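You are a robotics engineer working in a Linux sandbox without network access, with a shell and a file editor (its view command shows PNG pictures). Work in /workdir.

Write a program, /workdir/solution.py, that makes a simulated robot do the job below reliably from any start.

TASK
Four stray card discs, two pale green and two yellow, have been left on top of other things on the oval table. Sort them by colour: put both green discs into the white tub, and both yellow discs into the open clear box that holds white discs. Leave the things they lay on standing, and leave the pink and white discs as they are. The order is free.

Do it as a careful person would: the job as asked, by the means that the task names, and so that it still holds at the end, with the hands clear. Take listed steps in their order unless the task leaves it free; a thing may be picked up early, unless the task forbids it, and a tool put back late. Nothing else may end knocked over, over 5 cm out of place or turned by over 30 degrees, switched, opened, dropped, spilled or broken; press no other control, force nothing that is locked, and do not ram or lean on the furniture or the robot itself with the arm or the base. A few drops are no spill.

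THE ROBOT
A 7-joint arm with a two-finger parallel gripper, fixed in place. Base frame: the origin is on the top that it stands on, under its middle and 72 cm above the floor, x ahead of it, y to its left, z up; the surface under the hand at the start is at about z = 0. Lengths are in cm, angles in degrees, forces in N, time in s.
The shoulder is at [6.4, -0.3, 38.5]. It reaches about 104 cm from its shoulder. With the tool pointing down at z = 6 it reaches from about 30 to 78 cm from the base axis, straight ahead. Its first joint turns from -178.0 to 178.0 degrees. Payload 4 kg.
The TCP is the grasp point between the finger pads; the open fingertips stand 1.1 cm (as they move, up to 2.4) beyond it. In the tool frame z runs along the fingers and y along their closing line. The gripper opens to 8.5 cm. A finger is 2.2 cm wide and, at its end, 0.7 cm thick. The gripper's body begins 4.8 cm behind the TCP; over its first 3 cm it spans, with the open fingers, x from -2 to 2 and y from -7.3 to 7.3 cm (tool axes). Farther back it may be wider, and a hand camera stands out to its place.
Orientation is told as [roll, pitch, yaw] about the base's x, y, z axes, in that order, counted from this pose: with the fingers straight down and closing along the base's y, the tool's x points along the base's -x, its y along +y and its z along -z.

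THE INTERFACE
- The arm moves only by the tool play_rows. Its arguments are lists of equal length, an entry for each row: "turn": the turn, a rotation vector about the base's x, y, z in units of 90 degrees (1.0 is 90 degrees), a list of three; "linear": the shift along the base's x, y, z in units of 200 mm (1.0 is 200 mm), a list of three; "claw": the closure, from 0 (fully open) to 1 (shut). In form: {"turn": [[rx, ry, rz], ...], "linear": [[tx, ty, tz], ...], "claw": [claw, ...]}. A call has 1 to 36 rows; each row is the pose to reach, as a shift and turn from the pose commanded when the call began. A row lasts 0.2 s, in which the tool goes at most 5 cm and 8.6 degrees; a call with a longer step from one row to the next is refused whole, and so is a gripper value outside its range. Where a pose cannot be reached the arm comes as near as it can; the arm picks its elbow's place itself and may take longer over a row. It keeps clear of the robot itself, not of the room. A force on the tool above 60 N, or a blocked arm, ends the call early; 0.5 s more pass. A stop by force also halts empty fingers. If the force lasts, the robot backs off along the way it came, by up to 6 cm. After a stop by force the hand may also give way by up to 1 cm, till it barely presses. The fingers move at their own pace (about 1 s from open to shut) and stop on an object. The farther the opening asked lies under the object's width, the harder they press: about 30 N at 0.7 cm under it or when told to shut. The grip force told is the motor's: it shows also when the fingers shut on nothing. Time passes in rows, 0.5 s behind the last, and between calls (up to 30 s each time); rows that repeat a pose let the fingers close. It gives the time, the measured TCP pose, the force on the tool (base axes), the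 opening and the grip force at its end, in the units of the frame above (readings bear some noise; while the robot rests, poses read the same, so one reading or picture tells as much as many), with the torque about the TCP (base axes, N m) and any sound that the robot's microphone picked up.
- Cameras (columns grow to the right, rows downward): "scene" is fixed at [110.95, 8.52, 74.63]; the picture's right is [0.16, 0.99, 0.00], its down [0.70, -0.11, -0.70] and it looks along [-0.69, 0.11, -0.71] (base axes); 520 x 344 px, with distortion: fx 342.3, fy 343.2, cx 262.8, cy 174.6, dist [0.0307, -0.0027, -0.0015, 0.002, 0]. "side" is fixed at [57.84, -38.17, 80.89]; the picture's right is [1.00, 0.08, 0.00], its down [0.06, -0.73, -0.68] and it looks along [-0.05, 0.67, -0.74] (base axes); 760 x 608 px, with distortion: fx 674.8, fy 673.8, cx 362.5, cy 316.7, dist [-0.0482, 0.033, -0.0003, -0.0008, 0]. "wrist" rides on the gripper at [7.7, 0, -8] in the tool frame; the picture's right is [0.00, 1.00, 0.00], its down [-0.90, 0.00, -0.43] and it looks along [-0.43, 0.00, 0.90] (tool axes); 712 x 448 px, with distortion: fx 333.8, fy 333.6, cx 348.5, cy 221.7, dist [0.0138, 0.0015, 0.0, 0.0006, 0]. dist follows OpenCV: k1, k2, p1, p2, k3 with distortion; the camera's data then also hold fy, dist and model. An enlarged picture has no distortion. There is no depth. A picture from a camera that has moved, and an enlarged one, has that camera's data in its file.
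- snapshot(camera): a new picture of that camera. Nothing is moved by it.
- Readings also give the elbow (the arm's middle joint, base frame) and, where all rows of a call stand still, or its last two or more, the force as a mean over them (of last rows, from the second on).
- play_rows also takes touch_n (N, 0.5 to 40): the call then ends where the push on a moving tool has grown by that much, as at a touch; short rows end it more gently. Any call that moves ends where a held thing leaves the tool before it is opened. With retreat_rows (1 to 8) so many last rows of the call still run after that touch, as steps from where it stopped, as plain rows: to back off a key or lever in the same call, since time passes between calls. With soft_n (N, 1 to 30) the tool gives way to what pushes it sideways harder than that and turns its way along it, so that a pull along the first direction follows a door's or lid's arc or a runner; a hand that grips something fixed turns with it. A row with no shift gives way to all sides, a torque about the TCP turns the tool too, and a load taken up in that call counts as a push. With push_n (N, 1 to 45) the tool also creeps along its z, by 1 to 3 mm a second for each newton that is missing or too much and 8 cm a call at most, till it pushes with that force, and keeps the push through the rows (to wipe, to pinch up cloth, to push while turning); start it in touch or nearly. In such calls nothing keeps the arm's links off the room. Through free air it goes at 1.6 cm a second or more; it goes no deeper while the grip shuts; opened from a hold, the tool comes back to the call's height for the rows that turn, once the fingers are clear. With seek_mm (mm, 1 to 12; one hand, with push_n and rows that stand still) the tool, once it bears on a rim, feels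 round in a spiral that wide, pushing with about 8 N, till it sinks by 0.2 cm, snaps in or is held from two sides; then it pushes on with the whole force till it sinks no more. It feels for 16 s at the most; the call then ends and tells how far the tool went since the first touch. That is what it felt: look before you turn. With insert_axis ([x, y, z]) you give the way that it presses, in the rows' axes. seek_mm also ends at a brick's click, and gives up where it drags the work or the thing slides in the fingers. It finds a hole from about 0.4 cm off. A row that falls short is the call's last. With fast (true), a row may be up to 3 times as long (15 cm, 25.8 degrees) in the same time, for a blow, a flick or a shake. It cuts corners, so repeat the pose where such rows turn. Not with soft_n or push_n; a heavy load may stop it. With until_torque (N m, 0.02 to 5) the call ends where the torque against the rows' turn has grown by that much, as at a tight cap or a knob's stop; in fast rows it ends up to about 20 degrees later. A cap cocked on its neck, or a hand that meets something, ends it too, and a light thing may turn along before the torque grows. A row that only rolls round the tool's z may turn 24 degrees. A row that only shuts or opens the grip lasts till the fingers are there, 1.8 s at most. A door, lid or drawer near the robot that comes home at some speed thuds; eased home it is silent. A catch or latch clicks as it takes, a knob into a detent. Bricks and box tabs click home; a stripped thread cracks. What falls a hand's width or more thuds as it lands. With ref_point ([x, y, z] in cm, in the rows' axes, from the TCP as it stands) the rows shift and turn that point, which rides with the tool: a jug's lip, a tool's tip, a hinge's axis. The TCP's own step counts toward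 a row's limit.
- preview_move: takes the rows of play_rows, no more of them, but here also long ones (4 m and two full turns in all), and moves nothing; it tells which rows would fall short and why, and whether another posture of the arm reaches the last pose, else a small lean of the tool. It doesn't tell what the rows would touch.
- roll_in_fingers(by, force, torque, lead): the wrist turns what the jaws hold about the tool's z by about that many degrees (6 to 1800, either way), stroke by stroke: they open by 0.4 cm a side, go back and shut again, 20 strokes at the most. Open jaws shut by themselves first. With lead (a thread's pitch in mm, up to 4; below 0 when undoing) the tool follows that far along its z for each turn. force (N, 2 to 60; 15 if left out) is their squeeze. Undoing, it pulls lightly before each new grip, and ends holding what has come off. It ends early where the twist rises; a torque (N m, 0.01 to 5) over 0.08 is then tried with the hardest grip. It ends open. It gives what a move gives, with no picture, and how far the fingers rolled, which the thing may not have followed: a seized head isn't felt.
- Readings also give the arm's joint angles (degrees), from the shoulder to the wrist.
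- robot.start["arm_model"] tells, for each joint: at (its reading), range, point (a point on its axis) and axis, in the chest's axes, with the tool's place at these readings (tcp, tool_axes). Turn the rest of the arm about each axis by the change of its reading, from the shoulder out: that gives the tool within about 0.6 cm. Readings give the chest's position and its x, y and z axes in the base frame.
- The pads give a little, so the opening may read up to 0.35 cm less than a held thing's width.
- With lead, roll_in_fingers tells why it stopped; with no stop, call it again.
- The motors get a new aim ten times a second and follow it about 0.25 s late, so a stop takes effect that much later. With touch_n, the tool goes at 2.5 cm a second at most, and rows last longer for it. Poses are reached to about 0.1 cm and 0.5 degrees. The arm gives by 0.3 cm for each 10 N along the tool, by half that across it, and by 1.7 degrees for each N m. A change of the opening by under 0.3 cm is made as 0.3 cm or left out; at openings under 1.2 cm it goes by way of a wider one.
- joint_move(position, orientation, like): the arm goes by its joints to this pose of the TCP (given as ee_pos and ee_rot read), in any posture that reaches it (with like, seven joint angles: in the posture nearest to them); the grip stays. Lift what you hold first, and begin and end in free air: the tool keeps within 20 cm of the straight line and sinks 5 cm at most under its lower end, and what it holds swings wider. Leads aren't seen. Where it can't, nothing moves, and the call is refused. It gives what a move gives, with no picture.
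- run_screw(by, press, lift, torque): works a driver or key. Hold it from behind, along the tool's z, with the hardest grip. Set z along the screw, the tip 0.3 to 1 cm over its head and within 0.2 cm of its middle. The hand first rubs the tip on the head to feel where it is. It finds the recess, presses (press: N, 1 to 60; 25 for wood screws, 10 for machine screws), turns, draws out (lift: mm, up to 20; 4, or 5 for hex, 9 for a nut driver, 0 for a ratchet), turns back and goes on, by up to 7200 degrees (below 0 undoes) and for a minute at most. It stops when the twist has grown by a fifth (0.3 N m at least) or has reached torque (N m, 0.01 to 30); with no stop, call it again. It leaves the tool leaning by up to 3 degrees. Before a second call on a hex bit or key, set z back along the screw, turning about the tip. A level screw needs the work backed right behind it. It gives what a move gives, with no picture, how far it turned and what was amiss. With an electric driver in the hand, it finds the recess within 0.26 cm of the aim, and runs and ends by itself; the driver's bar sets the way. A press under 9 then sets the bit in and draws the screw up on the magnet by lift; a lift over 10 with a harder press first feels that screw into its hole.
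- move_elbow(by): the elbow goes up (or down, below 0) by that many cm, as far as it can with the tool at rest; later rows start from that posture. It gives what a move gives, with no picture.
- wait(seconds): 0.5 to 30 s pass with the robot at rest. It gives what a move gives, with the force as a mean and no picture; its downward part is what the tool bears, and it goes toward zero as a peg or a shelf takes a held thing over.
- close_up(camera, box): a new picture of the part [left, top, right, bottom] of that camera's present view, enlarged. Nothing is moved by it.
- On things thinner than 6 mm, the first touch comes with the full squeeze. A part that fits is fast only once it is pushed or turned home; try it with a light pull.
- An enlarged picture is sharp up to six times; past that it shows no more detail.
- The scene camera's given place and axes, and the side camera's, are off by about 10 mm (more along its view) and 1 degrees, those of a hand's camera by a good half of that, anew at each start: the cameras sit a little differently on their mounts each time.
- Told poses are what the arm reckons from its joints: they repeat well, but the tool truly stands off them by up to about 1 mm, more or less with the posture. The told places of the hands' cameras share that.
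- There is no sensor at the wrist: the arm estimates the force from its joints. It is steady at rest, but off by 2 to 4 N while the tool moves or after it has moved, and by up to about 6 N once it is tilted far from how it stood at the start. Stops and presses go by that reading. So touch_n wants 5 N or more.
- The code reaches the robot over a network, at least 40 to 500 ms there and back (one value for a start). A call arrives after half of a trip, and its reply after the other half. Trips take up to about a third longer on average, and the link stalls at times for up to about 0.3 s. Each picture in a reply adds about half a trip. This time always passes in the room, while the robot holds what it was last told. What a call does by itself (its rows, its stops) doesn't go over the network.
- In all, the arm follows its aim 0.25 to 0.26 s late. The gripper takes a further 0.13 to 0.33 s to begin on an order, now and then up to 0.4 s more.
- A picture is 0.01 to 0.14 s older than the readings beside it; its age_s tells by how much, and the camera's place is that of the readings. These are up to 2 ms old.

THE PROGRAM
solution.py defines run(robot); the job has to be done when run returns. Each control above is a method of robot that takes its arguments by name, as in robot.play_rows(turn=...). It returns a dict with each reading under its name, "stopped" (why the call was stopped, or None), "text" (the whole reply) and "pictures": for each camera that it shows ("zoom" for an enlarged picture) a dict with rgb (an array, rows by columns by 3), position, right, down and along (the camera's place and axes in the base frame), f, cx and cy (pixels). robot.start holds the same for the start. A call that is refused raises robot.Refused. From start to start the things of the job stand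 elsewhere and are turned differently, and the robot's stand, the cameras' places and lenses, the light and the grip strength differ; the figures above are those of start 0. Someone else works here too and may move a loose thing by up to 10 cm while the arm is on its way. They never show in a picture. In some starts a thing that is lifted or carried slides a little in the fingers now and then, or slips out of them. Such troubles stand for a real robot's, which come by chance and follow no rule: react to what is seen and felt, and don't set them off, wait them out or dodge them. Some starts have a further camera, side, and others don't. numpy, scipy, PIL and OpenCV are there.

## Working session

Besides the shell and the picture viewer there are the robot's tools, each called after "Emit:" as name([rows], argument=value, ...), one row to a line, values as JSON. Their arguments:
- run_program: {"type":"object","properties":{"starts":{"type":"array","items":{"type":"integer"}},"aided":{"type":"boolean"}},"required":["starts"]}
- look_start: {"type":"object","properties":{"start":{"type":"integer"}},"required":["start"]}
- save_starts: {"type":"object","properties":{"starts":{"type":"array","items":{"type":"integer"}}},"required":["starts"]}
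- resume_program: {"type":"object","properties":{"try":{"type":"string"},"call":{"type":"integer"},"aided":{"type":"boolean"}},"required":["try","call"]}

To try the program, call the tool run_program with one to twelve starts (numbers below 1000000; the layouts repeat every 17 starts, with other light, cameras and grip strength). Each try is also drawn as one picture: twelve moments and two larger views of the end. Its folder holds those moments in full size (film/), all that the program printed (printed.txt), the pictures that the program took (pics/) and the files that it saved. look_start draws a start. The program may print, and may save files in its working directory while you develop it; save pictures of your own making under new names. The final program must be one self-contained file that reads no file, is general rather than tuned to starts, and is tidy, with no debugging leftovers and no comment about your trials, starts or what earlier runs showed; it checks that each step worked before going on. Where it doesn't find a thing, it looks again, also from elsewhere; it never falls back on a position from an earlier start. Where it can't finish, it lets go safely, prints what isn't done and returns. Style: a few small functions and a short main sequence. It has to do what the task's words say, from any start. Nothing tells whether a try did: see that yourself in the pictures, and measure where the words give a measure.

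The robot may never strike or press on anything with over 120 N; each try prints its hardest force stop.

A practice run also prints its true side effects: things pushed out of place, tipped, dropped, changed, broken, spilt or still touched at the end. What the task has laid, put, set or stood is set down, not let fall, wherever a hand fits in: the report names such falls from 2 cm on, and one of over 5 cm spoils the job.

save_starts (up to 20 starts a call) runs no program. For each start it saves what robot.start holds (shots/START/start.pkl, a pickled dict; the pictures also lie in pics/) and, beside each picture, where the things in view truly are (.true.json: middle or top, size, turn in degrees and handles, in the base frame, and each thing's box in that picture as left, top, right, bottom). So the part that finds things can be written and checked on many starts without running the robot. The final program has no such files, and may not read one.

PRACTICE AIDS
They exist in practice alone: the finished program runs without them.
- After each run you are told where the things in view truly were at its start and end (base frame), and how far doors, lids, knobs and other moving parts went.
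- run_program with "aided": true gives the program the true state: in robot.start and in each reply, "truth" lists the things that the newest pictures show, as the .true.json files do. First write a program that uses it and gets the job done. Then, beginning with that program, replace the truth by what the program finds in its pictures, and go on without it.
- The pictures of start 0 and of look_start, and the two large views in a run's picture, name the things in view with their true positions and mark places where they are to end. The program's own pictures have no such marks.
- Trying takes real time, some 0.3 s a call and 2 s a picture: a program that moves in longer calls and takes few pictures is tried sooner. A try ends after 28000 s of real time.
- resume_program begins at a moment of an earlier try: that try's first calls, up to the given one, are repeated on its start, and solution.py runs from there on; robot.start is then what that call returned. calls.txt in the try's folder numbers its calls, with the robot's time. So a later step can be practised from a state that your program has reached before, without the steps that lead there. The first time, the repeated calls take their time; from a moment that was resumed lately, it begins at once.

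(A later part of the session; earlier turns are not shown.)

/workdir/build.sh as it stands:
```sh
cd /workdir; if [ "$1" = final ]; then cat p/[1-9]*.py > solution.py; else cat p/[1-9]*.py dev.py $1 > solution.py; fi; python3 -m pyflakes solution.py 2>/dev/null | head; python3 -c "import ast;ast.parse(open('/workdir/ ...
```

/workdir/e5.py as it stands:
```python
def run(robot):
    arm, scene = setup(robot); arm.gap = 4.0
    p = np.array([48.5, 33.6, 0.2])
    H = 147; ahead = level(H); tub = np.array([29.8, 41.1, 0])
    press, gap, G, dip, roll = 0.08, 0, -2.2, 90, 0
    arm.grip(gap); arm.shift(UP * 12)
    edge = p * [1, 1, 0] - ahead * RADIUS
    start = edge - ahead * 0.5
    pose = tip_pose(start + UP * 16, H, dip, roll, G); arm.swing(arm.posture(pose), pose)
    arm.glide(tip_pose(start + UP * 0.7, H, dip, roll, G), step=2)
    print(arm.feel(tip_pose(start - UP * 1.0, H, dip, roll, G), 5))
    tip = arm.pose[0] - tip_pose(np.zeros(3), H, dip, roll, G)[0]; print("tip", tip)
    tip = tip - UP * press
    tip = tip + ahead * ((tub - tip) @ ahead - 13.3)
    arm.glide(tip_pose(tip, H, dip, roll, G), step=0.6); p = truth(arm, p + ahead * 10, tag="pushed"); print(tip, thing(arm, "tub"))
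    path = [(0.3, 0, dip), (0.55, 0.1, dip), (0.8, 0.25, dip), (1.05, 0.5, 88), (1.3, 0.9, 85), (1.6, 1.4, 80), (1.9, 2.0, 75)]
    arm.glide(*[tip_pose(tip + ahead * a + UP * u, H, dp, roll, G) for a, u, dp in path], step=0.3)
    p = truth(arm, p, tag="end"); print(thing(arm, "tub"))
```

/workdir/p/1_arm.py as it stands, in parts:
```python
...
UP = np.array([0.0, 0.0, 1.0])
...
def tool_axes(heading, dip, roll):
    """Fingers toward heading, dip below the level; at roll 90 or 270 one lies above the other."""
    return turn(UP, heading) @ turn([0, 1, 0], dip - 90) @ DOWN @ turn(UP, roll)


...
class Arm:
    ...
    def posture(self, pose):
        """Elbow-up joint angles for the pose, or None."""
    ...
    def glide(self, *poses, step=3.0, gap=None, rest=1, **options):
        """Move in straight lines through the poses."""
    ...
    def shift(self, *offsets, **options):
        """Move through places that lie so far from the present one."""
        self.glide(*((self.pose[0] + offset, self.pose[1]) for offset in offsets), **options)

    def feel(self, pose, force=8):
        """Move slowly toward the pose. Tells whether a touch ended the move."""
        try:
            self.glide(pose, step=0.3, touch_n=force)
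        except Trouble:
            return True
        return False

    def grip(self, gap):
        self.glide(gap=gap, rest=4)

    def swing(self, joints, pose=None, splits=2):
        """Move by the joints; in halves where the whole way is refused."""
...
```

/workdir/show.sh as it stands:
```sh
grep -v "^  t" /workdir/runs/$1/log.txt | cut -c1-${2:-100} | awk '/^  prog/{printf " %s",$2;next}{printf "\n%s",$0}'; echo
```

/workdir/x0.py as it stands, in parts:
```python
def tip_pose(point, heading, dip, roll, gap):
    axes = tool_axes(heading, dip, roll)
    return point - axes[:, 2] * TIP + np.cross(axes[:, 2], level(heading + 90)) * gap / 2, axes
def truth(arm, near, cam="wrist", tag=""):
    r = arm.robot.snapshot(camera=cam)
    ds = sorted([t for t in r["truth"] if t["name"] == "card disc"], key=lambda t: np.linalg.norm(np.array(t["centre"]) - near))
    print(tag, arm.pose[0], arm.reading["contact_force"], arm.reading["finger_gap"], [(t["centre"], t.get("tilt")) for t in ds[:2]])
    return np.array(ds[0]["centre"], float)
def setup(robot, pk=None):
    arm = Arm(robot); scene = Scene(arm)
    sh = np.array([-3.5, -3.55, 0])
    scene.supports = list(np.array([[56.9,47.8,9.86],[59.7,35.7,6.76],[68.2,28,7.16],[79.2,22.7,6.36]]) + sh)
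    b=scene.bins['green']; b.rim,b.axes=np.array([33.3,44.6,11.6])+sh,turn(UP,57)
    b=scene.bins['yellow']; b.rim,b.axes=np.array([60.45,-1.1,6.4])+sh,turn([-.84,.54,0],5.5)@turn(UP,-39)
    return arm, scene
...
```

Emit:
resume_program(try="016_start8", call=168, aided=true)

```text
start 8: the program crashed; ended at 330 s after 4 calls; force stops 1, the hardest at 69 N; side effects: pink disc was pushed out of place; white disc was pushed out of place; flask/cap is still touched; card disc was let fall 3 cm into its place; card disc was let fall 3 cm into its place; picture: runs/023_start8/film.png
truly, at the start (base frame, cm): card disc middle [75.7, 19.1, 6.3], turned -45.0 degrees; purple-seal clip box middle [56.7, -4.9, 3.4], turned -39.0 degrees; card disc middle [64.7, 24.4, 7.1], turned -45.0 degrees; card disc middle [56.2, 32.2, 6.7], turned -45.0 degrees; storage tub middle [29.8, 41.1, 5.8], turned -32.0 degrees; card disc middle [53.4, 44.2, 9.8], turned -45.0 degrees; glue stick cap middle [53.4, 44.2, 8.3], turned -45.0 degrees; card disc middle [29.3, 37.8, 0.4], turned 134.0 degrees; card disc middle [34.8, 25.8, 0.1], turned -43.0 degrees; card disc middle [38.9, 27.7, 0.2], turned -109.0 degrees; card disc middle [27.9, 24.7, 0.1], turned -118.0 degrees; card disc middle [33.3, 20.2, 0.3], turned 13.0 degrees; card disc middle [37.8, 20.1, 0.6], turned -29.0 degrees; card disc middle [30.2, 46.0, 0.4], turned 140.0 degrees; card disc middle [40.3, 21.9, 0.2], turned 115.0 degrees; card disc middle [27.5, 18.9, 0.3], turned 55.0 degrees
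truly, at the end (base frame, cm): card disc middle [55.3, -3.0, 1.1], turned 86.0 degrees; purple-seal clip box middle [56.7, -4.9, 3.4], turned -39.0 degrees; card disc middle [56.1, -3.5, 1.3], turned 80.0 degrees; card disc middle [48.5, 33.6, 0.2], turned -49.0 degrees; storage tub middle [29.8, 41.1, 5.8], turned -32.0 degrees; card disc middle [53.4, 44.2, 9.8], turned -45.0 degrees; flask cup middle [57.5, 33.2, 3.4], turned -45.0 degrees; card disc middle [47.2, 28.1, 0.2], turned -142.0 degrees; glue stick cap middle [53.4, 44.2, 8.3], turned -45.0 degrees; card disc middle [44.0, 26.4, 0.1], turned -95.0 degrees; glue stick middle [53.4, 44.2, 4.5], turned -45.0 degrees; ball of twine middle [64.9, 24.5, 3.5], turned -45.0 degrees; card disc middle [48.0, 17.8, 0.1], turned -175.0 degrees; card disc middle [37.3, 28.4, 0.2], turned -92.0 degrees; card disc middle [38.3, 23.7, 0.3], turned 152.0 degrees; card disc middle [46.4, 14.2, 0.2], turned 48.0 degrees
Traceback (most recent call last):
  File "solution.py", line 820, in run
    arm.glide(tip_pose(start + UP * 0.7, H, dip, roll, G), step=2)
    ~~~~~~~~~^^^^^^^^^^^^^^^^^^^^^^^^^^^^^^^^^^^^^^^^^^^^^^^^^^^^^
  File "solution.py", line 128, in glide
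    self.arrive(part[-1])
    ~~~~~~~~~~~^^^^^^^^^^
  File "solution.py", line 751, in g
    try: r = f(*a, **k)
             ~^^^^^^^^^
  File "solution.py", line 163, in arrive
    raise Trouble(f"the arm stopped short ({self.reading['stopped']})")
<run_path>.Trouble: the arm stopped short (stopped in row 9: the force on the tool passed its limit at 69 N (the readings are from after the stop); the commanded pose is now the measured one)
```

```bash
cd /workdir; python3 - <<'E'
s=open('e5.py').read()
s=s.replace('''    edge = p * [1''','''    pose = tip_pose(p + UP * 16, H, dip, roll, 0); arm.swing(arm.posture(pose), pose)
    arm.glide(tip_pose(p + UP * 0.7, H, dip, roll, 0), step=2); arm.feel(tip_pose(p - UP, H, dip, roll, 0), 5)
    arm.shift(-UP * 0.15, -UP * 0.2 + ahead * 7, UP * 2 + ahead * 7, step=0.7); p = truth(arm, p + ahead * 7)
    edge = p * [1''').replace('''    pose = tip_pose(start + UP * 16, H, dip, roll, G); arm.swing(arm.posture(pose), pose)
''','').replace('p + ahead * 10','p + ahead * 3')
open('e5.py','w').write(s)
E
sh build.sh "x0.py e5.py"
```

```text
830 solution.py
```

Emit:
resume_program(try="016_start8", call=168, aided=true)

```text
start 8: the program ran to its end; ended at 347 s after 15 calls; force stops 0; side effects: pink disc was pushed out of place; white disc was pushed out of place; pink disc was pushed out of place; card disc was let fall 3 cm into its place; card disc was let fall 3 cm into its place; picture: runs/024_start8/film.png
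truly, at the start (base frame, cm): card disc middle [75.7, 19.1, 6.3], turned -45.0 degrees; purple-seal clip box middle [56.7, -4.9, 3.4], turned -39.0 degrees; card disc middle [64.7, 24.4, 7.1], turned -45.0 degrees; card disc middle [56.2, 32.2, 6.7], turned -45.0 degrees; storage tub middle [29.8, 41.1, 5.8], turned -32.0 degrees; card disc middle [53.4, 44.2, 9.8], turned -45.0 degrees; glue stick cap middle [53.4, 44.2, 8.3], turned -45.0 degrees; card disc middle [29.3, 37.8, 0.4], turned 134.0 degrees; card disc middle [34.8, 25.8, 0.1], turned -43.0 degrees; card disc middle [38.9, 27.7, 0.2], turned -109.0 degrees; card disc middle [27.9, 24.7, 0.1], turned -118.0 degrees; card disc middle [33.3, 20.2, 0.3], turned 13.0 degrees; card disc middle [37.8, 20.1, 0.6], turned -29.0 degrees; card disc middle [30.2, 46.0, 0.4], turned 140.0 degrees; card disc middle [40.3, 21.9, 0.2], turned 115.0 degrees; card disc middle [27.5, 18.9, 0.3], turned 55.0 degrees
truly, at the end (base frame, cm): card disc middle [55.3, -3.0, 1.1], turned 86.0 degrees; purple-seal clip box middle [56.7, -4.9, 3.4], turned -39.0 degrees; card disc middle [56.1, -3.5, 1.3], turned 80.0 degrees; card disc middle [39.6, 39.5, 0.1], turned -54.0 degrees; storage tub middle [28.5, 41.1, 5.9], turned -28.0 degrees; card disc middle [53.4, 44.2, 9.8], turned -45.0 degrees; card disc middle [41.9, 31.9, 0.2], turned -145.0 degrees; card disc middle [39.6, 29.6, 0.1], turned -96.0 degrees; glue stick middle [53.4, 44.2, 4.5], turned -45.0 degrees; glue stick cap middle [53.4, 44.2, 8.3], turned -45.0 degrees; card disc middle [37.1, 24.9, 0.3], turned -180.0 degrees; flask cup middle [56.6, 32.6, 3.3], turned -45.0 degrees; card disc middle [32.9, 27.9, 0.2], turned -47.0 degrees; card disc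 middle [33.8, 25.7, 0.1], turned -31.0 degrees; card disc middle [28.6, 46.1, 0.5], turned 144.0 degrees; card disc middle [36.5, 20.1, 0.5], turned -13.0 degrees
 [42.63 37.42  4.62] [0.6, 0.8, -2.8] 0.0 [([43.3, 37.4, 0.2], 178), ([41.9, 31.9, 0.2], 2)]
True
tip [46.7  35.23  0.  ]
pushed [44.21 36.85  2.32] [2.2, -1.5, 2.7] 0.0 [([40.3, 39.2, 0.1], 180), ([41.9, 31.9, 0.2], 0)]
[43.28 37.45 -0.08] [[29.3, 41.3, 5.8]]
end [43.1  37.56  3.95] [1.2, 0.6, 0.0] 0.0 [([39.6, 39.5, 0.1], 180), ([41.9, 31.9, 0.2], 0)]
[[28.5, 41.1, 5.9]]
```

```bash
cd /workdir; cat > e5.py <<'E'
def run(robot):
    arm, scene = setup(robot); arm.gap = 8.5
    p = np.array([53.4, 44.2, 9.8]); H = 40; dip = 75
    axes = tool_axes(H, dip, 90); pose = (p + UP * 10, axes); arm.swing(arm.posture(pose), pose)
    arm.glide((p + UP * 0.3, axes), step=1.5)
    for g in (7.2, 6.7, 6.3, 5.5):
        arm.grip(g); p = truth(arm, p, tag="gap %.1f force %.1f" % (g, arm.reading["grip_force"]))
    arm.shift(UP * 2); truth(arm, p, tag="up")
E
sh build.sh "x0.py e5.py"
```

```text
818 solution.py
```

Emit:
resume_program(try="012_start8", call=136, aided=true)

```text
start 8: the program ran to its end; ended at 292 s after 12 calls; force stops 0; side effects: green disc is still touched; green disc was dropped, not set down; card disc was let fall 3 cm into its place; card disc was let fall 3 cm into its place; card disc was let fall 13 cm into its place; picture: runs/025_start8/film.png
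truly, at the start (base frame, cm): card disc middle [75.7, 19.1, 6.3], turned -45.0 degrees; purple-seal clip box middle [56.7, -4.9, 3.4], turned -39.0 degrees; card disc middle [64.7, 24.4, 7.1], turned -45.0 degrees; card disc middle [56.2, 32.2, 6.7], turned -45.0 degrees; storage tub middle [29.8, 41.1, 5.8], turned -32.0 degrees; card disc middle [53.4, 44.2, 9.8], turned -45.0 degrees; glue stick cap middle [53.4, 44.2, 8.3], turned -45.0 degrees; card disc middle [29.3, 37.8, 0.4], turned 134.0 degrees; card disc middle [34.8, 25.8, 0.1], turned -43.0 degrees; card disc middle [38.9, 27.7, 0.2], turned -109.0 degrees; card disc middle [27.9, 24.7, 0.1], turned -118.0 degrees; card disc middle [33.3, 20.2, 0.3], turned 13.0 degrees; card disc middle [37.8, 20.1, 0.6], turned -29.0 degrees; card disc middle [30.2, 46.0, 0.4], turned 140.0 degrees; card disc middle [40.3, 21.9, 0.2], turned 115.0 degrees; card disc middle [27.5, 18.9, 0.3], turned 55.0 degrees
truly, at the end (base frame, cm): card disc middle [55.3, -3.0, 1.1], turned 86.0 degrees; purple-seal clip box middle [56.7, -4.9, 3.4], turned -39.0 degrees; card disc middle [56.1, -3.5, 1.3], turned 80.0 degrees; card disc middle [51.0, 25.5, 0.3], turned -31.0 degrees; storage tub middle [29.8, 41.1, 5.8], turned -32.0 degrees; card disc middle [53.4, 44.2, 11.7], turned -45.0 degrees; glue stick cap middle [53.4, 44.2, 8.3], turned -45.0 degrees; glue stick middle [53.4, 44.2, 4.5], turned -45.0 degrees; flask cup middle [56.6, 32.6, 3.3], turned -45.0 degrees; ball of twine middle [64.9, 24.5, 3.5], turned -45.0 degrees; card disc middle [38.9, 27.7, 0.2], turned -109.0 degrees; card disc middle [30.2, 46.0, 0.4], turned 140.0 degrees; card disc middle [52.3, 20.1, 0.3], turned -125.0 degrees; card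 disc middle [48.6, 18.9, 0.2], turned -82.0 degrees; card disc middle [40.3, 21.9, 0.2], turned 115.0 degrees; card disc middle [34.8, 25.8, 0.1], turned -43.0 degrees
gap 7.2 force 0.1 [53.4 44.2 10.1] [0.4, -0.1, 0.4] 7.23 [([53.4, 44.2, 9.8], 0), ([51.0, 25.5, 0.3], 177)]
gap 6.7 force 0.1 [53.4 44.2 10.1] [0.2, 0.2, 0.4] 6.71 [([53.4, 44.2, 9.8], 0), ([51.0, 25.5, 0.3], 177)]
gap 6.3 force 19.4 [53.4 44.2 10.1] [0.5, 0.0, 1.4] 6.71 [([53.4, 44.2, 9.8], 0), ([51.0, 25.5, 0.3], 177)]
gap 5.5 force 41.0 [53.4 44.2 10.1] [0.3, -0.1, 2.9] 6.71 [([53.4, 44.2, 9.8], 0), ([51.0, 25.5, 0.3], 177)]
up [53.4 44.2 12.1] [0.6, 0.4, -1.6] 6.71 [([53.4, 44.2, 11.7], 0), ([51.0, 25.5, 0.3], 177)]
```

```bash
cd /workdir; sh build.sh
```

```text
784 solution.py
```

Emit:
run_program(starts=[19,20,21,22,23,24,25,26,27,28,29,30], aided=true)

```text
start 19: the program ran to its end; ended at 557 s after 389 calls; force stops 0; side effects: yellow disc on the floor; yellow disc was dropped, not set down; card disc was let fall 84 cm into its place; picture: runs/026_start19/film.png
truly, at the start (base frame, cm): card disc middle [75.7, 19.1, 6.3], turned -45.0 degrees; purple-seal clip box middle [56.7, -4.8, 3.4], turned -39.0 degrees; card disc middle [64.7, 24.4, 7.1], turned -45.0 degrees; card disc middle [56.2, 32.2, 6.7], turned -45.0 degrees; storage tub middle [29.8, 41.1, 5.8], turned -32.0 degrees; card disc middle [53.4, 44.2, 9.8], turned -45.0 degrees; card disc middle [29.3, 37.8, 0.4], turned 134.0 degrees; card disc middle [30.1, 46.0, 0.4], turned 140.0 degrees; card disc middle [27.9, 24.7, 0.1], turned -118.0 degrees; card disc middle [34.8, 25.8, 0.1], turned -43.0 degrees; card disc middle [27.5, 18.9, 0.3], turned 55.0 degrees; card disc middle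 [38.9, 27.7, 0.2], turned -109.0 degrees; card disc middle [33.3, 20.2, 0.3], turned 13.0 degrees; card disc middle [26.2, 14.5, 0.3], turned 64.0 degrees
truly, at the end (base frame, cm): card disc middle [89.0, 30.0, -71.4], turned -62.0 degrees; purple-seal clip box middle [56.7, -4.8, 3.4], turned -39.0 degrees; card disc middle [64.7, 24.4, 7.1], turned -45.0 degrees; card disc middle [56.2, 32.2, 6.7], turned -45.0 degrees; storage tub middle [29.8, 41.1, 5.8], turned -32.0 degrees; card disc middle [53.4, 44.2, 9.8], turned -45.0 degrees
truly, parts that move: dial turns from 0 (shut) to 355 (open) degrees: 0 at the start, 0 to 1.2 on the way, 1 at the end; purple lid two-dot clip turns from 90 (shut) to 0 (open) degrees: -5 at the start, -5 to -5 on the way, -5 at the end; purple lid one-dot clip turns from 90 (shut) to 0 (open) degrees: -4 at the start, -4 to -4 on the way, -4 at the end; purple lid four-dot clip turns from 90 (shut) to 0 (open) degrees: 6 at the start, 6 to 6 on the way, 6 at the end; purple lid three-dot clip turns from 90 (shut) to 0 (open) degrees: 12 at the start, 12 to 12 on the way, 12 at the end
Trouble: the arm stopped short (stopped in row 10: the held thing left the tool; the commanded pose is now the measured one).
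Trouble: the arm refused a move (it found no way there; nothing moved).
Trouble: the arm refused a move (it found no way there; nothing moved).
Trouble: the arm refused a move (it found no way there; nothing moved).
Trouble: the arm refused a move (it found no way there; nothing moved).
Trouble: the arm refused a move (it found no way there; nothing moved).
Trouble: the arm refused a move (it found no way there; nothing moved).
Trouble: the arm refused a move (it found no way there; nothing moved).
Trouble: the arm refused a move (it found no way there; nothing moved).
Trouble: the arm refused a move (it found no way there; nothing moved).
Trouble: the arm refused a move (it found no way there; nothing moved).
Trouble: the arm refused a move (it found no way there; nothing moved).
Not done: 2 green disc(s) not laid in the white tub.
Not done: 2 yellow disc(s) not laid in the clear box.

start 20: the program ran to its end; ended at 360 s after 200 calls; force stops 0; side effects: none; picture: runs/026_start20/film.png
truly, at the start (base frame, cm): card disc middle [79.2, 22.7, 6.3], turned -45.0 degrees; purple-seal clip box middle [60.3, -1.3, 3.4], turned -39.0 degrees; card disc middle [68.2, 28.0, 7.1], turned -45.0 degrees; card disc middle [59.7, 35.7, 6.7], turned -45.0 degrees; storage tub middle [33.3, 44.6, 5.8], turned -32.0 degrees; card disc middle [56.9, 47.8, 9.8], turned -45.0 degrees; ball of twine middle [68.2, 28.0, 3.5], turned -45.0 degrees; card disc middle [55.8, 23.7, 0.3], turned -126.0 degrees; card disc middle [61.4, 15.0, 0.2], turned -90.0 degrees; card disc middle [52.8, 19.1, 0.1], turned -180.0 degrees; card disc middle [56.7, 11.7, 0.2], turned 63.0 degrees; card disc middle [52.1, 22.4, 0.2], turned -82.0 degrees; card disc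 middle [50.0, 17.7, 0.3], turned 47.0 degrees; card disc middle [54.5, 11.3, 0.1], turned 36.0 degrees; card disc middle [47.9, 13.0, 0.7], turned -178.0 degrees; card disc middle [48.4, 13.1, 0.6], turned -75.0 degrees
truly, at the end (base frame, cm): card disc middle [59.2, 0.3, 1.1], turned 88.0 degrees; purple-seal clip box middle [60.3, -1.3, 3.4], turned -39.0 degrees; card disc middle [58.6, 0.8, 1.1], turned 78.0 degrees; card disc middle [33.9, 46.4, 0.5], turned -62.0 degrees; storage tub middle [33.3, 44.6, 5.8], turned -32.0 degrees; card disc middle [33.8, 46.5, 0.7], turned 125.0 degrees; glue stick cap middle [56.9, 47.8, 8.3], turned -45.0 degrees
truly, parts that move: dial turns from 0 (shut) to 355 (open) degrees: 0 at the start, 0 to 0.9 on the way, 0.9 at the end; purple lid two-dot clip turns from 90 (shut) to 0 (open) degrees: -5 at the start, -5 to -5 on the way, -5 at the end; purple lid one-dot clip turns from 90 (shut) to 0 (open) degrees: -4 at the start, -4 to -4 on the way, -4 at the end; purple lid four-dot clip turns from 90 (shut) to 0 (open) degrees: 6 at the start, 6 to 6 on the way, 6 at the end; purple lid three-dot clip turns from 90 (shut) to 0 (open) degrees: 12 at the start, 12 to 12 on the way, 12 at the end

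start 21: the program ran to its end; ended at 348 s after 198 calls; force stops 0; side effects: card disc was let fall 4 cm into its place; picture: runs/026_start21/film.png
truly, at the start (base frame, cm): card disc middle [72.1, 22.6, 6.3], turned -45.0 degrees; purple-seal clip box middle [53.2, -1.3, 3.4], turned -39.0 degrees; card disc middle [61.2, 27.9, 7.1], turned -45.0 degrees; card disc middle [52.7, 35.7, 6.7], turned -45.0 degrees; storage tub middle [26.3, 44.6, 5.8], turned -32.0 degrees; card disc middle [49.9, 47.7, 9.8], turned -45.0 degrees; glue stick cap middle [49.9, 47.7, 8.3], turned -45.0 degrees; card disc middle [35.4, 31.3, 0.2], turned -109.0 degrees; card disc middle [31.3, 29.4, 0.1], turned -43.0 degrees; card disc middle [34.2, 23.6, 0.6], turned -29.0 degrees; card disc middle [36.8, 25.5, 0.2], turned 115.0 degrees; card disc middle [29.8, 23.8, 0.3], turned 13.0 degrees; card disc middle [33.9, 22.0, 0.5], turned 176.0 degrees; card disc middle [24.4, 28.2, 0.1], turned -118.0 degrees; card disc middle [37.0, 19.8, 0.5], turned 33.0 degrees; flask cup middle [53.0, 36.1, 3.3], turned -45.0 degrees
truly, at the end (base frame, cm): card disc middle [51.9, 0.5, 1.1], turned 78.0 degrees; purple-seal clip box middle [53.2, -1.3, 3.4], turned -39.0 degrees; card disc middle [52.1, 0.4, 1.2], turned 77.0 degrees; card disc middle [27.1, 45.1, 0.5], turned 126.0 degrees; storage tub middle [26.3, 44.6, 5.8], turned -32.0 degrees; card disc middle [27.8, 45.1, 0.7], turned -72.0 degrees
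truly, parts that move: dial turns from 0 (shut) to 355 (open) degrees: 0 at the start, 0 to 1.2 on the way, 1 at the end; purple lid two-dot clip turns from 90 (shut) to 0 (open) degrees: -5 at the start, -5 to -5 on the way, -5 at the end; purple lid one-dot clip turns from 90 (shut) to 0 (open) degrees: -4 at the start, -4 to -4 on the way, -4 at the end; purple lid four-dot clip turns from 90 (shut) to 0 (open) degrees: 6 at the start, 6 to 6 on the way, 6 at the end; purple lid three-dot clip turns from 90 (shut) to 0 (open) degrees: 12 at the start, 12 to 12 on the way, 12 at the end

start 22: the program ran to its end; ended at 294 s after 187 calls; force stops 0; side effects: yellow disc was dropped, not set down; card disc was let fall 18 cm into its place; picture: runs/026_start22/film.png
truly, at the start (base frame, cm): card disc middle [75.7, 19.1, 6.3], turned -45.0 degrees; purple-seal clip box middle [56.7, -4.8, 3.4], turned -39.0 degrees; card disc middle [64.7, 24.4, 7.1], turned -45.0 degrees; card disc middle [56.2, 32.2, 6.7], turned -45.0 degrees; storage tub middle [29.8, 41.1, 5.8], turned -32.0 degrees; card disc middle [53.4, 44.2, 9.8], turned -45.0 degrees; glue stick cap middle [53.4, 44.2, 8.3], turned -45.0 degrees; flask cup middle [56.6, 32.5, 3.3], turned -45.0 degrees; glue stick middle [53.4, 44.2, 4.5], turned -45.0 degrees; card disc middle [38.9, 27.7, 0.2], turned -109.0 degrees; card disc middle [40.3, 21.9, 0.2], turned 115.0 degrees; card disc middle [34.8, 25.8, 0.1], turned -43.0 degrees; card disc middle [37.8, 20.1, 0.6], turned -29.0 degrees; card disc middle [29.3, 37.8, 0.4], turned 134.0 degrees; card disc middle [37.4, 18.4, 0.5], turned 176.0 degrees; card disc middle [48.5, 18.9, 0.2], turned -82.0 degrees
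truly, at the end (base frame, cm): card disc middle [78.7, 12.2, 0.9], turned -84.0 degrees; purple-seal clip box middle [56.7, -4.8, 3.4], turned -39.0 degrees; card disc middle [55.4, -3.0, 1.1], turned 81.0 degrees; card disc middle [30.6, 42.7, 0.5], turned -70.0 degrees; storage tub middle [29.8, 41.1, 5.8], turned -32.0 degrees; card disc middle [30.3, 43.0, 0.7], turned 124.0 degrees
truly, parts that move: dial turns from 0 (shut) to 355 (open) degrees: 0 at the start, 0 to 1.1 on the way, 0.9 at the end; purple lid two-dot clip turns from 90 (shut) to 0 (open) degrees: -5 at the start, -5 to -5 on the way, -5 at the end; purple lid one-dot clip turns from 90 (shut) to 0 (open) degrees: -4 at the start, -4 to -3.9 on the way, -3.9 at the end; purple lid four-dot clip turns from 90 (shut) to 0 (open) degrees: 6 at the start, 6 to 6 on the way, 6 at the end; purple lid three-dot clip turns from 90 (shut) to 0 (open) degrees: 12 at the start, 12 to 12 on the way, 12 at the end
Trouble: the arm stopped short (the held thing left the tool; the commanded pose is now the measured one).
Not done: 1 yellow disc(s) not laid in the clear box.

start 23: the program ran to its end; ended at 350 s after 200 calls; force stops 0; side effects: none; picture: runs/026_start23/film.png
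truly, at the start (base frame, cm): card disc middle [79.2, 22.6, 6.3], turned -45.0 degrees; purple-seal clip box middle [60.3, -1.3, 3.4], turned -39.0 degrees; card disc middle [68.2, 27.9, 7.1], turned -45.0 degrees; card disc middle [59.8, 35.7, 6.7], turned -45.0 degrees; storage tub middle [33.3, 44.6, 5.8], turned -32.0 degrees; card disc middle [56.9, 47.7, 9.8], turned -45.0 degrees; card disc middle [32.9, 41.4, 0.4], turned 134.0 degrees; card disc middle [31.5, 28.2, 0.1], turned -118.0 degrees; card disc middle [33.7, 49.5, 0.4], turned 140.0 degrees; card disc middle [38.4, 29.4, 0.1], turned -43.0 degrees; card disc middle [31.1, 22.5, 0.3], turned 55.0 degrees; card disc middle [42.4, 31.3, 0.2], turned -109.0 degrees; card disc middle [36.8, 23.8, 0.3], turned 13.0 degrees; card disc middle [41.3, 23.6, 0.6], turned -29.0 degrees; card disc middle [29.7, 18.0, 0.3], turned 64.0 degrees; card disc middle [41.0, 22.0, 0.5], turned 176.0 degrees
truly, at the end (base frame, cm): card disc middle [63.3, -3.3, 1.2], turned 21.0 degrees; purple-seal clip box middle [60.3, -1.3, 3.4], turned -39.0 degrees; card disc middle [58.6, 0.8, 1.0], turned 73.0 degrees; card disc middle [34.9, 47.0, 0.5], turned 117.0 degrees; storage tub middle [33.3, 44.6, 5.8], turned -32.0 degrees; card disc middle [34.5, 46.5, 0.7], turned -69.0 degrees
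truly, parts that move: dial turns from 0 (shut) to 355 (open) degrees: 0 at the start, 0 to 0.4 on the way, 0.4 at the end; purple lid two-dot clip turns from 90 (shut) to 0 (open) degrees: -5 at the start, -5 to -5 on the way, -5 at the end; purple lid one-dot clip turns from 90 (shut) to 0 (open) degrees: -4 at the start, -4 to -4 on the way, -4 at the end; purple lid four-dot clip turns from 90 (shut) to 0 (open) degrees: 6 at the start, 6 to 6 on the way, 6 at the end; purple lid three-dot clip turns from 90 (shut) to 0 (open) degrees: 12 at the start, 12 to 12 on the way, 12 at the end

start 24: the program ran to its end; ended at 404 s after 216 calls; force stops 0; side effects: none; picture: runs/026_start24/film.png
truly, at the start (base frame, cm): card disc middle [72.1, 22.7, 6.3], turned -45.0 degrees; purple-seal clip box middle [53.2, -1.3, 3.4], turned -39.0 degrees; card disc middle [61.2, 28.0, 7.1], turned -45.0 degrees; card disc middle [52.7, 35.7, 6.7], turned -45.0 degrees; storage tub middle [26.2, 44.6, 5.8], turned -32.0 degrees; card disc middle [49.8, 47.7, 9.8], turned -45.0 degrees; card disc middle [55.3, -2.4, 1.1], turned -150.0 degrees; card disc middle [55.3, -2.5, 0.9], turned 30.0 degrees
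truly, at the end (base frame, cm): card disc middle [71.6, 22.4, 6.3], turned -45.0 degrees; purple-seal clip box middle [53.2, -1.3, 3.4], turned -39.0 degrees; card disc middle [61.2, 28.0, 7.1], turned -45.0 degrees; card disc middle [52.7, 35.7, 6.7], turned -45.0 degrees; storage tub middle [26.2, 44.6, 5.8], turned -32.0 degrees; card disc middle [49.8, 47.7, 9.8], turned -45.0 degrees; dial middle [72.1, 22.7, 4.8], turned to 0.0 degrees (shut 0.0, open 355.0); kitchen timer middle [72.1, 22.7, 1.7], turned -45.0 degrees; ball of twine middle [61.2, 28.0, 3.5], turned -45.0 degrees; purple lid one-dot clip middle [74.9, 13.0, 0.9], turned to -4.0 degrees (shut 90.0, open 0.0); purple lid two-dot clip middle [63.6, 12.6, 0.9], turned to -5.0 degrees (shut 90.0, open 0.0); clip lid middle [67.5, 7.4, 0.5], turned 37.0 degrees; card disc middle [54.3, 14.9, 0.2], turned -90.0 degrees; flask cup middle [53.0, 36.1, 3.3], turned -45.0 degrees; purple lid four-dot clip middle [71.4, 2.2, 0.7], turned to 6.0 degrees (shut 90.0, open 0.0); card disc middle [48.8, 23.7, 0.3], turned -126.0 degrees
truly, parts that move: dial turns from 0 (shut) to 355 (open) degrees: 0 at the start, 0 to 0 on the way, 0 at the end; purple lid two-dot clip turns from 90 (shut) to 0 (open) degrees: -5 at the start, -5 to -5 on the way, -5 at the end; purple lid one-dot clip turns from 90 (shut) to 0 (open) degrees: -4 at the start, -4 to -4 on the way, -4 at the end; purple lid four-dot clip turns from 90 (shut) to 0 (open) degrees: 6 at the start, 6 to 6 on the way, 6 at the end; purple lid three-dot clip turns from 90 (shut) to 0 (open) degrees: 12 at the start, 12 to 12 on the way, 12 at the end
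Trouble: a yellow disc is no longer where it was.
Trouble: a yellow disc is no longer where it was.
Trouble: a yellow disc is no longer where it was.
Trouble: a yellow disc is no longer where it was.
Trouble: a yellow disc is no longer where it was.
Trouble: a yellow disc is no longer where it was.
Trouble: a yellow disc is no longer where it was.
Trouble: a yellow disc is no longer where it was.
Trouble: a yellow disc is no longer where it was.
Trouble: a yellow disc is no longer where it was.
Trouble: a yellow disc is no longer where it was.
Trouble: a yellow disc is no longer where it was.
Not done: 2 green disc(s) not laid in the white tub.
Not done: 2 yellow disc(s) not laid in the clear box.

start 25: the program ran to its end; ended at 318 s after 189 calls; force stops 0; side effects: none; picture: runs/026_start25/film.png
truly, at the start (base frame, cm): card disc middle [75.7, 19.1, 6.3], turned -45.0 degrees; purple-seal clip box middle [56.7, -4.8, 3.4], turned -39.0 degrees; card disc middle [64.7, 24.4, 7.1], turned -45.0 degrees; card disc middle [56.2, 32.2, 6.7], turned -45.0 degrees; storage tub middle [29.8, 41.1, 5.8], turned -32.0 degrees; card disc middle [53.4, 44.2, 9.8], turned -45.0 degrees; card disc middle [44.4, 9.5, 0.7], turned -178.0 degrees; card disc middle [51.0, 7.8, 0.1], turned 36.0 degrees; card disc middle [44.9, 9.6, 0.6], turned -75.0 degrees; card disc middle [53.2, 8.2, 0.2], turned 63.0 degrees; card disc middle [42.5, 10.4, 0.7], turned 123.0 degrees; card disc middle [58.9, -5.9, 1.1], turned -150.0 degrees; card disc middle [39.5, 8.6, 0.5], turned 140.0 degrees; card disc middle [58.9, -6.0, 0.9], turned 30.0 degrees; card disc middle [58.8, -5.9, 0.8], turned -35.0 degrees; card disc middle [46.5, 14.1, 0.3], turned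 47.0 degrees
truly, at the end (base frame, cm): card disc middle [58.8, -5.7, 1.2], turned 19.0 degrees; purple-seal clip box middle [56.8, -4.8, 3.4], turned -39.0 degrees; card disc middle [58.6, -5.5, 1.3], turned -138.0 degrees; card disc middle [30.4, 43.4, 0.5], turned -55.0 degrees; storage tub middle [29.8, 41.1, 5.8], turned -32.0 degrees; card disc middle [30.6, 42.4, 0.7], turned 125.0 degrees; glue stick cap middle [53.4, 44.2, 8.3], turned -45.0 degrees
truly, parts that move: dial turns from 0 (shut) to 355 (open) degrees: 0 at the start, 0 to 0.9 on the way, 0.9 at the end; purple lid two-dot clip turns from 90 (shut) to 0 (open) degrees: -5 at the start, -5 to -5 on the way, -5 at the end; purple lid one-dot clip turns from 90 (shut) to 0 (open) degrees: -4 at the start, -4 to -4 on the way, -4 at the end; purple lid four-dot clip turns from 90 (shut) to 0 (open) degrees: 6 at the start, 6 to 6 on the way, 6 at the end; purple lid three-dot clip turns from 90 (shut) to 0 (open) degrees: 12 at the start, 12 to 12 on the way, 12 at the end

start 26: the program ran to its end; ended at 354 s after 198 calls; force stops 0; side effects: none; picture: runs/026_start26/film.png
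truly, at the start (base frame, cm): card disc middle [79.2, 22.7, 6.3], turned -45.0 degrees; purple-seal clip box middle [60.3, -1.3, 3.4], turned -39.0 degrees; card disc middle [68.2, 28.0, 7.1], turned -45.0 degrees; card disc middle [59.7, 35.7, 6.7], turned -45.0 degrees; storage tub middle [33.3, 44.6, 5.8], turned -32.0 degrees; card disc middle [56.9, 47.8, 9.8], turned -45.0 degrees; card disc middle [32.8, 41.4, 0.4], turned 134.0 degrees; card disc middle [31.5, 28.3, 0.1], turned -118.0 degrees; card disc middle [33.7, 49.5, 0.4], turned 140.0 degrees; card disc middle [38.4, 29.4, 0.1], turned -43.0 degrees; card disc middle [31.1, 22.5, 0.3], turned 55.0 degrees; card disc middle [36.8, 23.8, 0.3], turned 13.0 degrees; card disc middle [42.4, 31.3, 0.2], turned -109.0 degrees; card disc middle [29.7, 18.1, 0.3], turned 64.0 degrees; card disc middle [41.3, 23.6, 0.6], turned -29.0 degrees; card disc middle [41.0, 22.0, 0.5], turned 176.0 degrees
truly, at the end (base frame, cm): card disc middle [59.0, 0.5, 1.1], turned 88.0 degrees; purple-seal clip box middle [60.3, -1.3, 3.4], turned -39.0 degrees; card disc middle [59.1, 0.4, 1.2], turned 94.0 degrees; card disc middle [34.8, 46.6, 0.5], turned 122.0 degrees; storage tub middle [33.3, 44.6, 5.8], turned -32.0 degrees; card disc middle [34.7, 46.8, 0.7], turned -69.0 degrees
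truly, parts that move: dial turns from 0 (shut) to 355 (open) degrees: 0 at the start, 0 to 1.1 on the way, 1 at the end; purple lid two-dot clip turns from 90 (shut) to 0 (open) degrees: -5 at the start, -5 to -5 on the way, -5 at the end; purple lid one-dot clip turns from 90 (shut) to 0 (open) degrees: -4 at the start, -4 to -4 on the way, -4 at the end; purple lid four-dot clip turns from 90 (shut) to 0 (open) degrees: 6 at the start, 6 to 6 on the way, 6 at the end; purple lid three-dot clip turns from 90 (shut) to 0 (open) degrees: 12 at the start, 12 to 12 on the way, 12 at the end

start 27: the program ran to its end; ended at 566 s after 389 calls; force stops 0; side effects: yellow disc was dropped, not set down; card disc was let fall 5 cm into its place; picture: runs/026_start27/film.png
truly, at the start (base frame, cm): card disc middle [72.1, 22.6, 6.3], turned -45.0 degrees; purple-seal clip box middle [53.2, -1.3, 3.4], turned -39.0 degrees; card disc middle [61.2, 27.9, 7.1], turned -45.0 degrees; card disc middle [52.7, 35.7, 6.7], turned -45.0 degrees; storage tub middle [26.3, 44.6, 5.8], turned -32.0 degrees; card disc middle [49.9, 47.7, 9.8], turned -45.0 degrees; card disc middle [26.6, 49.5, 0.4], turned 140.0 degrees; card disc middle [25.8, 41.4, 0.4], turned 134.0 degrees; card disc middle [24.4, 28.2, 0.1], turned -118.0 degrees
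truly, at the end (base frame, cm): card disc middle [54.8, -1.8, 1.2], turned -133.0 degrees; purple-seal clip box middle [53.2, -1.3, 3.4], turned -39.0 degrees; card disc middle [61.2, 27.9, 7.1], turned -45.0 degrees; card disc middle [52.7, 35.7, 6.7], turned -45.0 degrees; storage tub middle [26.3, 44.6, 5.8], turned -32.0 degrees; card disc middle [49.9, 47.7, 9.8], turned -45.0 degrees
truly, parts that move: dial turns from 0 (shut) to 355 (open) degrees: 0 at the start, 0 to 1.2 on the way, 1 at the end; purple lid two-dot clip turns from 90 (shut) to 0 (open) degrees: -5 at the start, -5 to -5 on the way, -5 at the end; purple lid one-dot clip turns from 90 (shut) to 0 (open) degrees: -4 at the start, -4 to -4 on the way, -4 at the end; purple lid four-dot clip turns from 90 (shut) to 0 (open) degrees: 6 at the start, 6 to 6 on the way, 6 at the end; purple lid three-dot clip turns from 90 (shut) to 0 (open) degrees: 12 at the start, 12 to 12 on the way, 12 at the end
Trouble: the arm stopped short (stopped in row 10: the held thing left the tool; the commanded pose is now the measured one).
Trouble: the arm refused a move (it found no way there; nothing moved).
Trouble: the arm refused a move (it found no way there; nothing moved).
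Trouble: the arm refused a move (it found no way there; nothing moved).
Trouble: the arm refused a move (it found no way there; nothing moved).
Trouble: the arm refused a move (it found no way there; nothing moved).
Trouble: the arm refused a move (it found no way there; nothing moved).
Trouble: the arm refused a move (it found no way there; nothing moved).
Trouble: the arm refused a move (it found no way there; nothing moved).
Trouble: the arm refused a move (it found no way there; nothing moved).
Trouble: the arm refused a move (it found no way there; nothing moved).
Trouble: the arm refused a move (it found no way there; nothing moved).
Not done: 2 green disc(s) not laid in the white tub.
Not done: 2 yellow disc(s) not laid in the clear box.

start 28: the program ran to its end; ended at 407 s after 192 calls; force stops 0; side effects: none; picture: runs/026_start28/film.png
truly, at the start (base frame, cm): card disc middle [75.7, 19.1, 6.3], turned -45.0 degrees; purple-seal clip box middle [56.7, -4.8, 3.4], turned -39.0 degrees; card disc middle [64.7, 24.4, 7.1], turned -45.0 degrees; card disc middle [56.2, 32.2, 6.7], turned -45.0 degrees; storage tub middle [29.8, 41.1, 5.8], turned -32.0 degrees; card disc middle [53.4, 44.2, 9.8], turned -45.0 degrees; ball of twine middle [64.7, 24.4, 3.5], turned -45.0 degrees; card disc middle [53.2, 8.2, 0.2], turned 63.0 degrees; card disc middle [49.2, 15.6, 0.1], turned -180.0 degrees; card disc middle [57.8, 11.4, 0.2], turned -90.0 degrees; card disc middle [46.5, 14.1, 0.3], turned 47.0 degrees; card disc middle [44.4, 9.5, 0.7], turned -178.0 degrees; card disc middle [52.3, 20.1, 0.3], turned -126.0 degrees; card disc middle [51.0, 7.8, 0.1], turned 36.0 degrees; card disc middle [44.9, 9.6, 0.6], turned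 -75.0 degrees; card disc middle [48.5, 18.9, 0.2], turned -82.0 degrees
truly, at the end (base frame, cm): card disc middle [55.5, -3.0, 1.2], turned 90.0 degrees; purple-seal clip box middle [56.7, -4.8, 3.4], turned -39.0 degrees; card disc middle [58.2, -5.2, 1.3], turned -138.0 degrees; card disc middle [31.0, 41.6, 0.5], turned 124.0 degrees; storage tub middle [29.8, 41.1, 5.8], turned -32.0 degrees; card disc middle [31.5, 43.5, 0.7], turned -70.0 degrees
truly, parts that move: dial turns from 0 (shut) to 355 (open) degrees: 0 at the start, 0 to 0.3 on the way, 0.2 at the end; purple lid two-dot clip turns from 90 (shut) to 0 (open) degrees: -5 at the start, -5 to -5 on the way, -5 at the end; purple lid one-dot clip turns from 90 (shut) to 0 (open) degrees: -4 at the start, -4 to -4 on the way, -4 at the end; purple lid four-dot clip turns from 90 (shut) to 0 (open) degrees: 6 at the start, 6 to 6 on the way, 6 at the end; purple lid three-dot clip turns from 90 (shut) to 0 (open) degrees: 12 at the start, 12 to 12 on the way, 12 at the end

start 29: the program ran to its end; ended at 339 s after 200 calls; force stops 0; side effects: none; picture: runs/026_start29/film.png
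truly, at the start (base frame, cm): card disc middle [72.1, 22.6, 6.3], turned -45.0 degrees; purple-seal clip box middle [53.2, -1.3, 3.4], turned -39.0 degrees; card disc middle [61.2, 27.9, 7.1], turned -45.0 degrees; card disc middle [52.7, 35.7, 6.7], turned -45.0 degrees; storage tub middle [26.3, 44.6, 5.8], turned -32.0 degrees; card disc middle [49.9, 47.7, 9.8], turned -45.0 degrees; flask cup middle [53.0, 36.1, 3.3], turned -45.0 degrees; glue stick cap middle [49.9, 47.7, 8.3], turned -45.0 degrees; ball of twine middle [61.2, 27.9, 3.5], turned -45.0 degrees; card disc middle [48.8, 23.7, 0.3], turned -126.0 degrees; card disc middle [45.0, 22.4, 0.2], turned -82.0 degrees; card disc middle [45.7, 19.1, 0.1], turned -180.0 degrees; card disc middle [42.9, 17.7, 0.3], turned 47.0 degrees; card disc middle [37.0, 19.8, 0.5], turned 33.0 degrees; card disc middle [36.8, 25.5, 0.2], turned 115.0 degrees; card disc middle [40.8, 13.0, 0.7], turned -178.0 degrees
truly, at the end (base frame, cm): card disc middle [52.2, 0.3, 1.1], turned 76.0 degrees; purple-seal clip box middle [53.2, -1.3, 3.4], turned -39.0 degrees; card disc middle [52.1, 0.4, 1.2], turned 76.0 degrees; card disc middle [28.0, 47.0, 0.5], turned 138.0 degrees; storage tub middle [26.3, 44.6, 5.8], turned -32.0 degrees; card disc middle [26.9, 46.6, 0.7], turned 126.0 degrees; glue stick cap middle [49.9, 47.7, 8.3], turned -45.0 degrees
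truly, parts that move: dial turns from 0 (shut) to 355 (open) degrees: 0 at the start, 0 to 1.3 on the way, 1 at the end; purple lid two-dot clip turns from 90 (shut) to 0 (open) degrees: -5 at the start, -5 to -5 on the way, -5 at the end; purple lid one-dot clip turns from 90 (shut) to 0 (open) degrees: -4 at the start, -4 to -4 on the way, -4 at the end; purple lid four-dot clip turns from 90 (shut) to 0 (open) degrees: 6 at the start, 6 to 6 on the way, 6 at the end; purple lid three-dot clip turns from 90 (shut) to 0 (open) degrees: 12 at the start, 12 to 12 on the way, 12 at the end

start 30: the program ran to its end; ended at 338 s after 203 calls; force stops 0; side effects: none; picture: runs/026_start30/film.png
truly, at the start (base frame, cm): card disc middle [75.7, 19.1, 6.3], turned -45.0 degrees; purple-seal clip box middle [56.7, -4.9, 3.4], turned -39.0 degrees; card disc middle [64.7, 24.4, 7.1], turned -45.0 degrees; card disc middle [56.2, 32.2, 6.7], turned -45.0 degrees; storage tub middle [29.8, 41.1, 5.8], turned -32.0 degrees; card disc middle [53.4, 44.2, 9.8], turned -45.0 degrees; glue stick cap middle [53.4, 44.2, 8.3], turned -45.0 degrees; flask cup middle [56.6, 32.5, 3.3], turned -45.0 degrees; card disc middle [38.9, 27.7, 0.2], turned -109.0 degrees; card disc middle [40.3, 21.9, 0.2], turned 115.0 degrees; card disc middle [37.8, 20.1, 0.6], turned -29.0 degrees; card disc middle [34.8, 25.8, 0.1], turned -43.0 degrees; card disc middle [37.4, 18.4, 0.5], turned 176.0 degrees; card disc middle [40.5, 16.3, 0.5], turned 33.0 degrees; card disc middle [33.3, 20.2, 0.3], turned 13.0 degrees; card disc middle [48.6, 18.9, 0.2], turned -82.0 degrees
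truly, at the end (base frame, cm): card disc middle [54.8, -2.7, 1.0], turned -134.0 degrees; purple-seal clip box middle [56.7, -4.8, 3.4], turned -39.0 degrees; card disc middle [55.7, -3.2, 1.3], turned 77.0 degrees; card disc middle [30.3, 42.8, 0.5], turned -70.0 degrees; storage tub middle [29.8, 41.1, 5.8], turned -32.0 degrees; card disc middle [31.2, 43.1, 0.7], turned -69.0 degrees; glue stick cap middle [53.4, 44.2, 8.3], turned -45.0 degrees
truly, parts that move: dial turns from 0 (shut) to 355 (open) degrees: 0 at the start, 0 to 0.1 on the way, 0 at the end; purple lid two-dot clip turns from 90 (shut) to 0 (open) degrees: -5 at the start, -5 to -5 on the way, -5 at the end; purple lid one-dot clip turns from 90 (shut) to 0 (open) degrees: -4 at the start, -4 to -4 on the way, -4 at the end; purple lid four-dot clip turns from 90 (shut) to 0 (open) degrees: 6 at the start, 6 to 6 on the way, 6 at the end; purple lid three-dot clip turns from 90 (shut) to 0 (open) degrees: 12 at the start, 12 to 12 on the way, 12 at the end
```

```bash
cd /workdir; for s in 19 22 27; do echo == $s; grep -v "locate\|^TRUTH\|in_place\|shows_in\|feel\|prog" runs/026_start$s/log.txt | grep -m1 -B4 -A7 "left the tool" | cut -c1-150; done; sh show.sh 026_start24 120 | grep -v locate | head -14
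```

```text
== 19
  t81.0 [71.84 16.26  7.47] [-2.7, 4.4, -0.8] 2.59 [-22.  87. -28.  99.  46. -61. 113.]
  t82.5 [72.16 16.49  7.4 ] [-2.2, 4.1, 0.4] 2.55 [-22.  87. -28.  98.  46. -60. 113.]
slide_under 1.18
  t84.8 [72.16 16.49  7.4 ] [-1.1, 4.9, 0.5] 0.17 [-22.  88. -28.  98.  46. -60. 113.]
arrive TROUBLE the arm stopped short (stopped in row 10: the held thing left the tool; the commanded pose is now the measured one)
take TROUBLE the arm stopped short (stopped in row 10: the held thing left the tool; the commanded pose is now the measured one)
  t90.4 [72.16 16.48 18.05] [-2.5, 4.8, 0.0] 8.5 [-24.  73. -32. 108.  41. -56. 112.]
  t96.8 [42.75 11.82 47.02] [-1.0, 1.7, -0.8] 8.5 [ 16.  -8.  -2. 107.  -1.  56.   1.]
  t99.1 [28.83 14.87 43.46] [-0.9, 1.6, 0.1] 8.5 [ 32. -33.   0. 134.  -1.  41.   1.]
  t101.5 [31.67 28.84 47.02] [-1.1, 0.7, 0.3] 8.5 [ 47.  -7.  -1. 107.  -0.  56.   0.]
  t105.7 [34.02 24.73 47.02] [-1.0, 0.1, 0.7] 8.5 [ 39.  -9.  -2. 108.  -1.  56.   1.]
  t107.8 [23.56 25.87 43.46] [-1.2, 2.3, -0.4] 8.5 [ 54. -25.  -0. 131.  -1.  36.   2.]
== 22
slide_under 1.45
  t66.3 [71.96 16.39  7.44] [-0.4, 0.1, -0.7] 0.17 [-22.  87. -28.  99.  46. -61. 113.]
  t68.9 [71.96 16.39 18.  ] [-1.0, 0.0, -2.3] 0.12 [-24.  73. -31. 108.  41. -57. 112.]
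take None
arrive TROUBLE the arm stopped short (the held thing left the tool; the commanded pose is now the measured one)
  t74.4 [74.95  9.8  27.58] [-0.9, 0.3, -1.7] 8.47 [ -6.  44.  -7. 109.  30. -37.  80.]
  t79.7 [45.71  9.74 47.02] [0.5, -0.5, -0.2] 8.47 [ 11.  -4.  -2. 104.  -1.  55.   1.]
  t81.8 [32.05 14.06 43.46] [-0.6, -0.6, 0.0] 8.47 [ 27. -28.  -0. 132.  -1.  38.   1.]
  t83.9 [35.95 27.84 47.02] [-0.4, 0.1, -0.1] 8.47 [ 41.  -4.  -2. 104.   0.  55.   0.]
survey [53.32 44.    9.87] [56.14 31.99  6.82] [78.58 12.02  1.11] [64.6  24.21  7.18]
plan_pinch (32.44 90 [  5.5   38.86 -15.42 114.34  13.9  -20.79  93.85])
  t88.9 [35.95 27.84 47.02] [-0.2, -0.1, 0.1] 2.64 [ 41.  -4.  -2. 104.  -0.  55.   0.]
== 27
  t69.0 [68.25 20.45  7.47] [-1.1, -5.9, -4.0] 0.17 [  1.  83.  -9. 108.  24. -85. 103.]
  t71.7 [68.25 20.45 18.  ] [-1.0, -6.5, -6.9] 0.17 [  0.  68. -11. 118.  22. -79. 102.]
take None
  t79.2 [55.9  -2.94 25.  ] [0.0, -1.6, -1.4] 0.17 [12. 30. 11. 99.  9. 44. 28.]
arrive TROUBLE the arm stopped short (stopped in row 10: the held thing left the tool; the commanded pose is now the measured one)
  t84.7 [55.29 -2.16 23.88] [0.0, -2.0, -1.5] 0.0 [ 12.  31.  11. 101.  10.  42.  26.]
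  t87.5 [55.29 -2.16 23.88] [0.1, -1.9, -1.4] 8.51 [ 12.  31.  11. 101.  10.  42.  26.]
  t90.0 [47.21  8.92 47.02] [0.4, -2.9, -3.4] 8.51 [ 14.  -3.   2. 102.   0.  55.  -0.]
  t92.2 [33.68 13.75 43.46] [-0.8, -3.1, -3.2] 8.51 [ 26. -26.   0. 132.  -1.  36.   2.]
  t94.5 [37.99 27.45 47.02] [-0.1, -3.5, -3.0] 8.51 [ 35.  -2.  -5. 103.  -0.  55.   1.]
  t98.0 [39.92 23.04 47.02] [-0.3, -0.8, -3.0] 8.51 [ 32.  -4.  -2. 104.  -1.  55.   1.]
  t100.1 [29.33 25.64 43.46] [-0.3, -2.0, -2.4] 8.51 [ 46. -20.  -1. 129.  -2.  33.   2.]

calibrate [ 0.12  0.05 -0.53  0.   -0.01  0.  ]
survey [49.93 47.79  9.91] [52.74 35.77  6.78] [72.2  22.65  6.24] [61.22 27.96  7.04]
plan_pinch (28.90 90 [  3.17  44.97 -16.15 101.5   13.87 -13.79  94.28])
take TROUBLE a yellow disc is no longer where it was
survey [49.9  47.76  9.95] [52.72 35.77  6.81] [72.2  22.69  6.24] [61.21 28.    7.14]
plan_pinch (28.93 90 [  3.2   44.98 -16.15 101.48  13.87 -13.78  94.28])
TRUTH [([61.2, 28.0, 7.1], 0)]
take TROUBLE a yellow disc is no longer where it was
survey [49.88 47.75  9.95] [52.69 35.75  6.81] [72.13 22.66  6.33] [61.18 27.98  7.13]
plan_pinch (28.92 90 [  3.16  44.83 -16.18 101.61  13.88 -13.76  94.25])
take TROUBLE a yellow disc is no longer where it was
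survey [49.9  47.76  9.94] [52.71 35.75  6.82] [72.14 22.67  6.33] [61.17 27.96  7.18]
plan_pinch (28.93 90 [  3.17  44.84 -16.18 101.59  13.88 -13.74  94.25])
```

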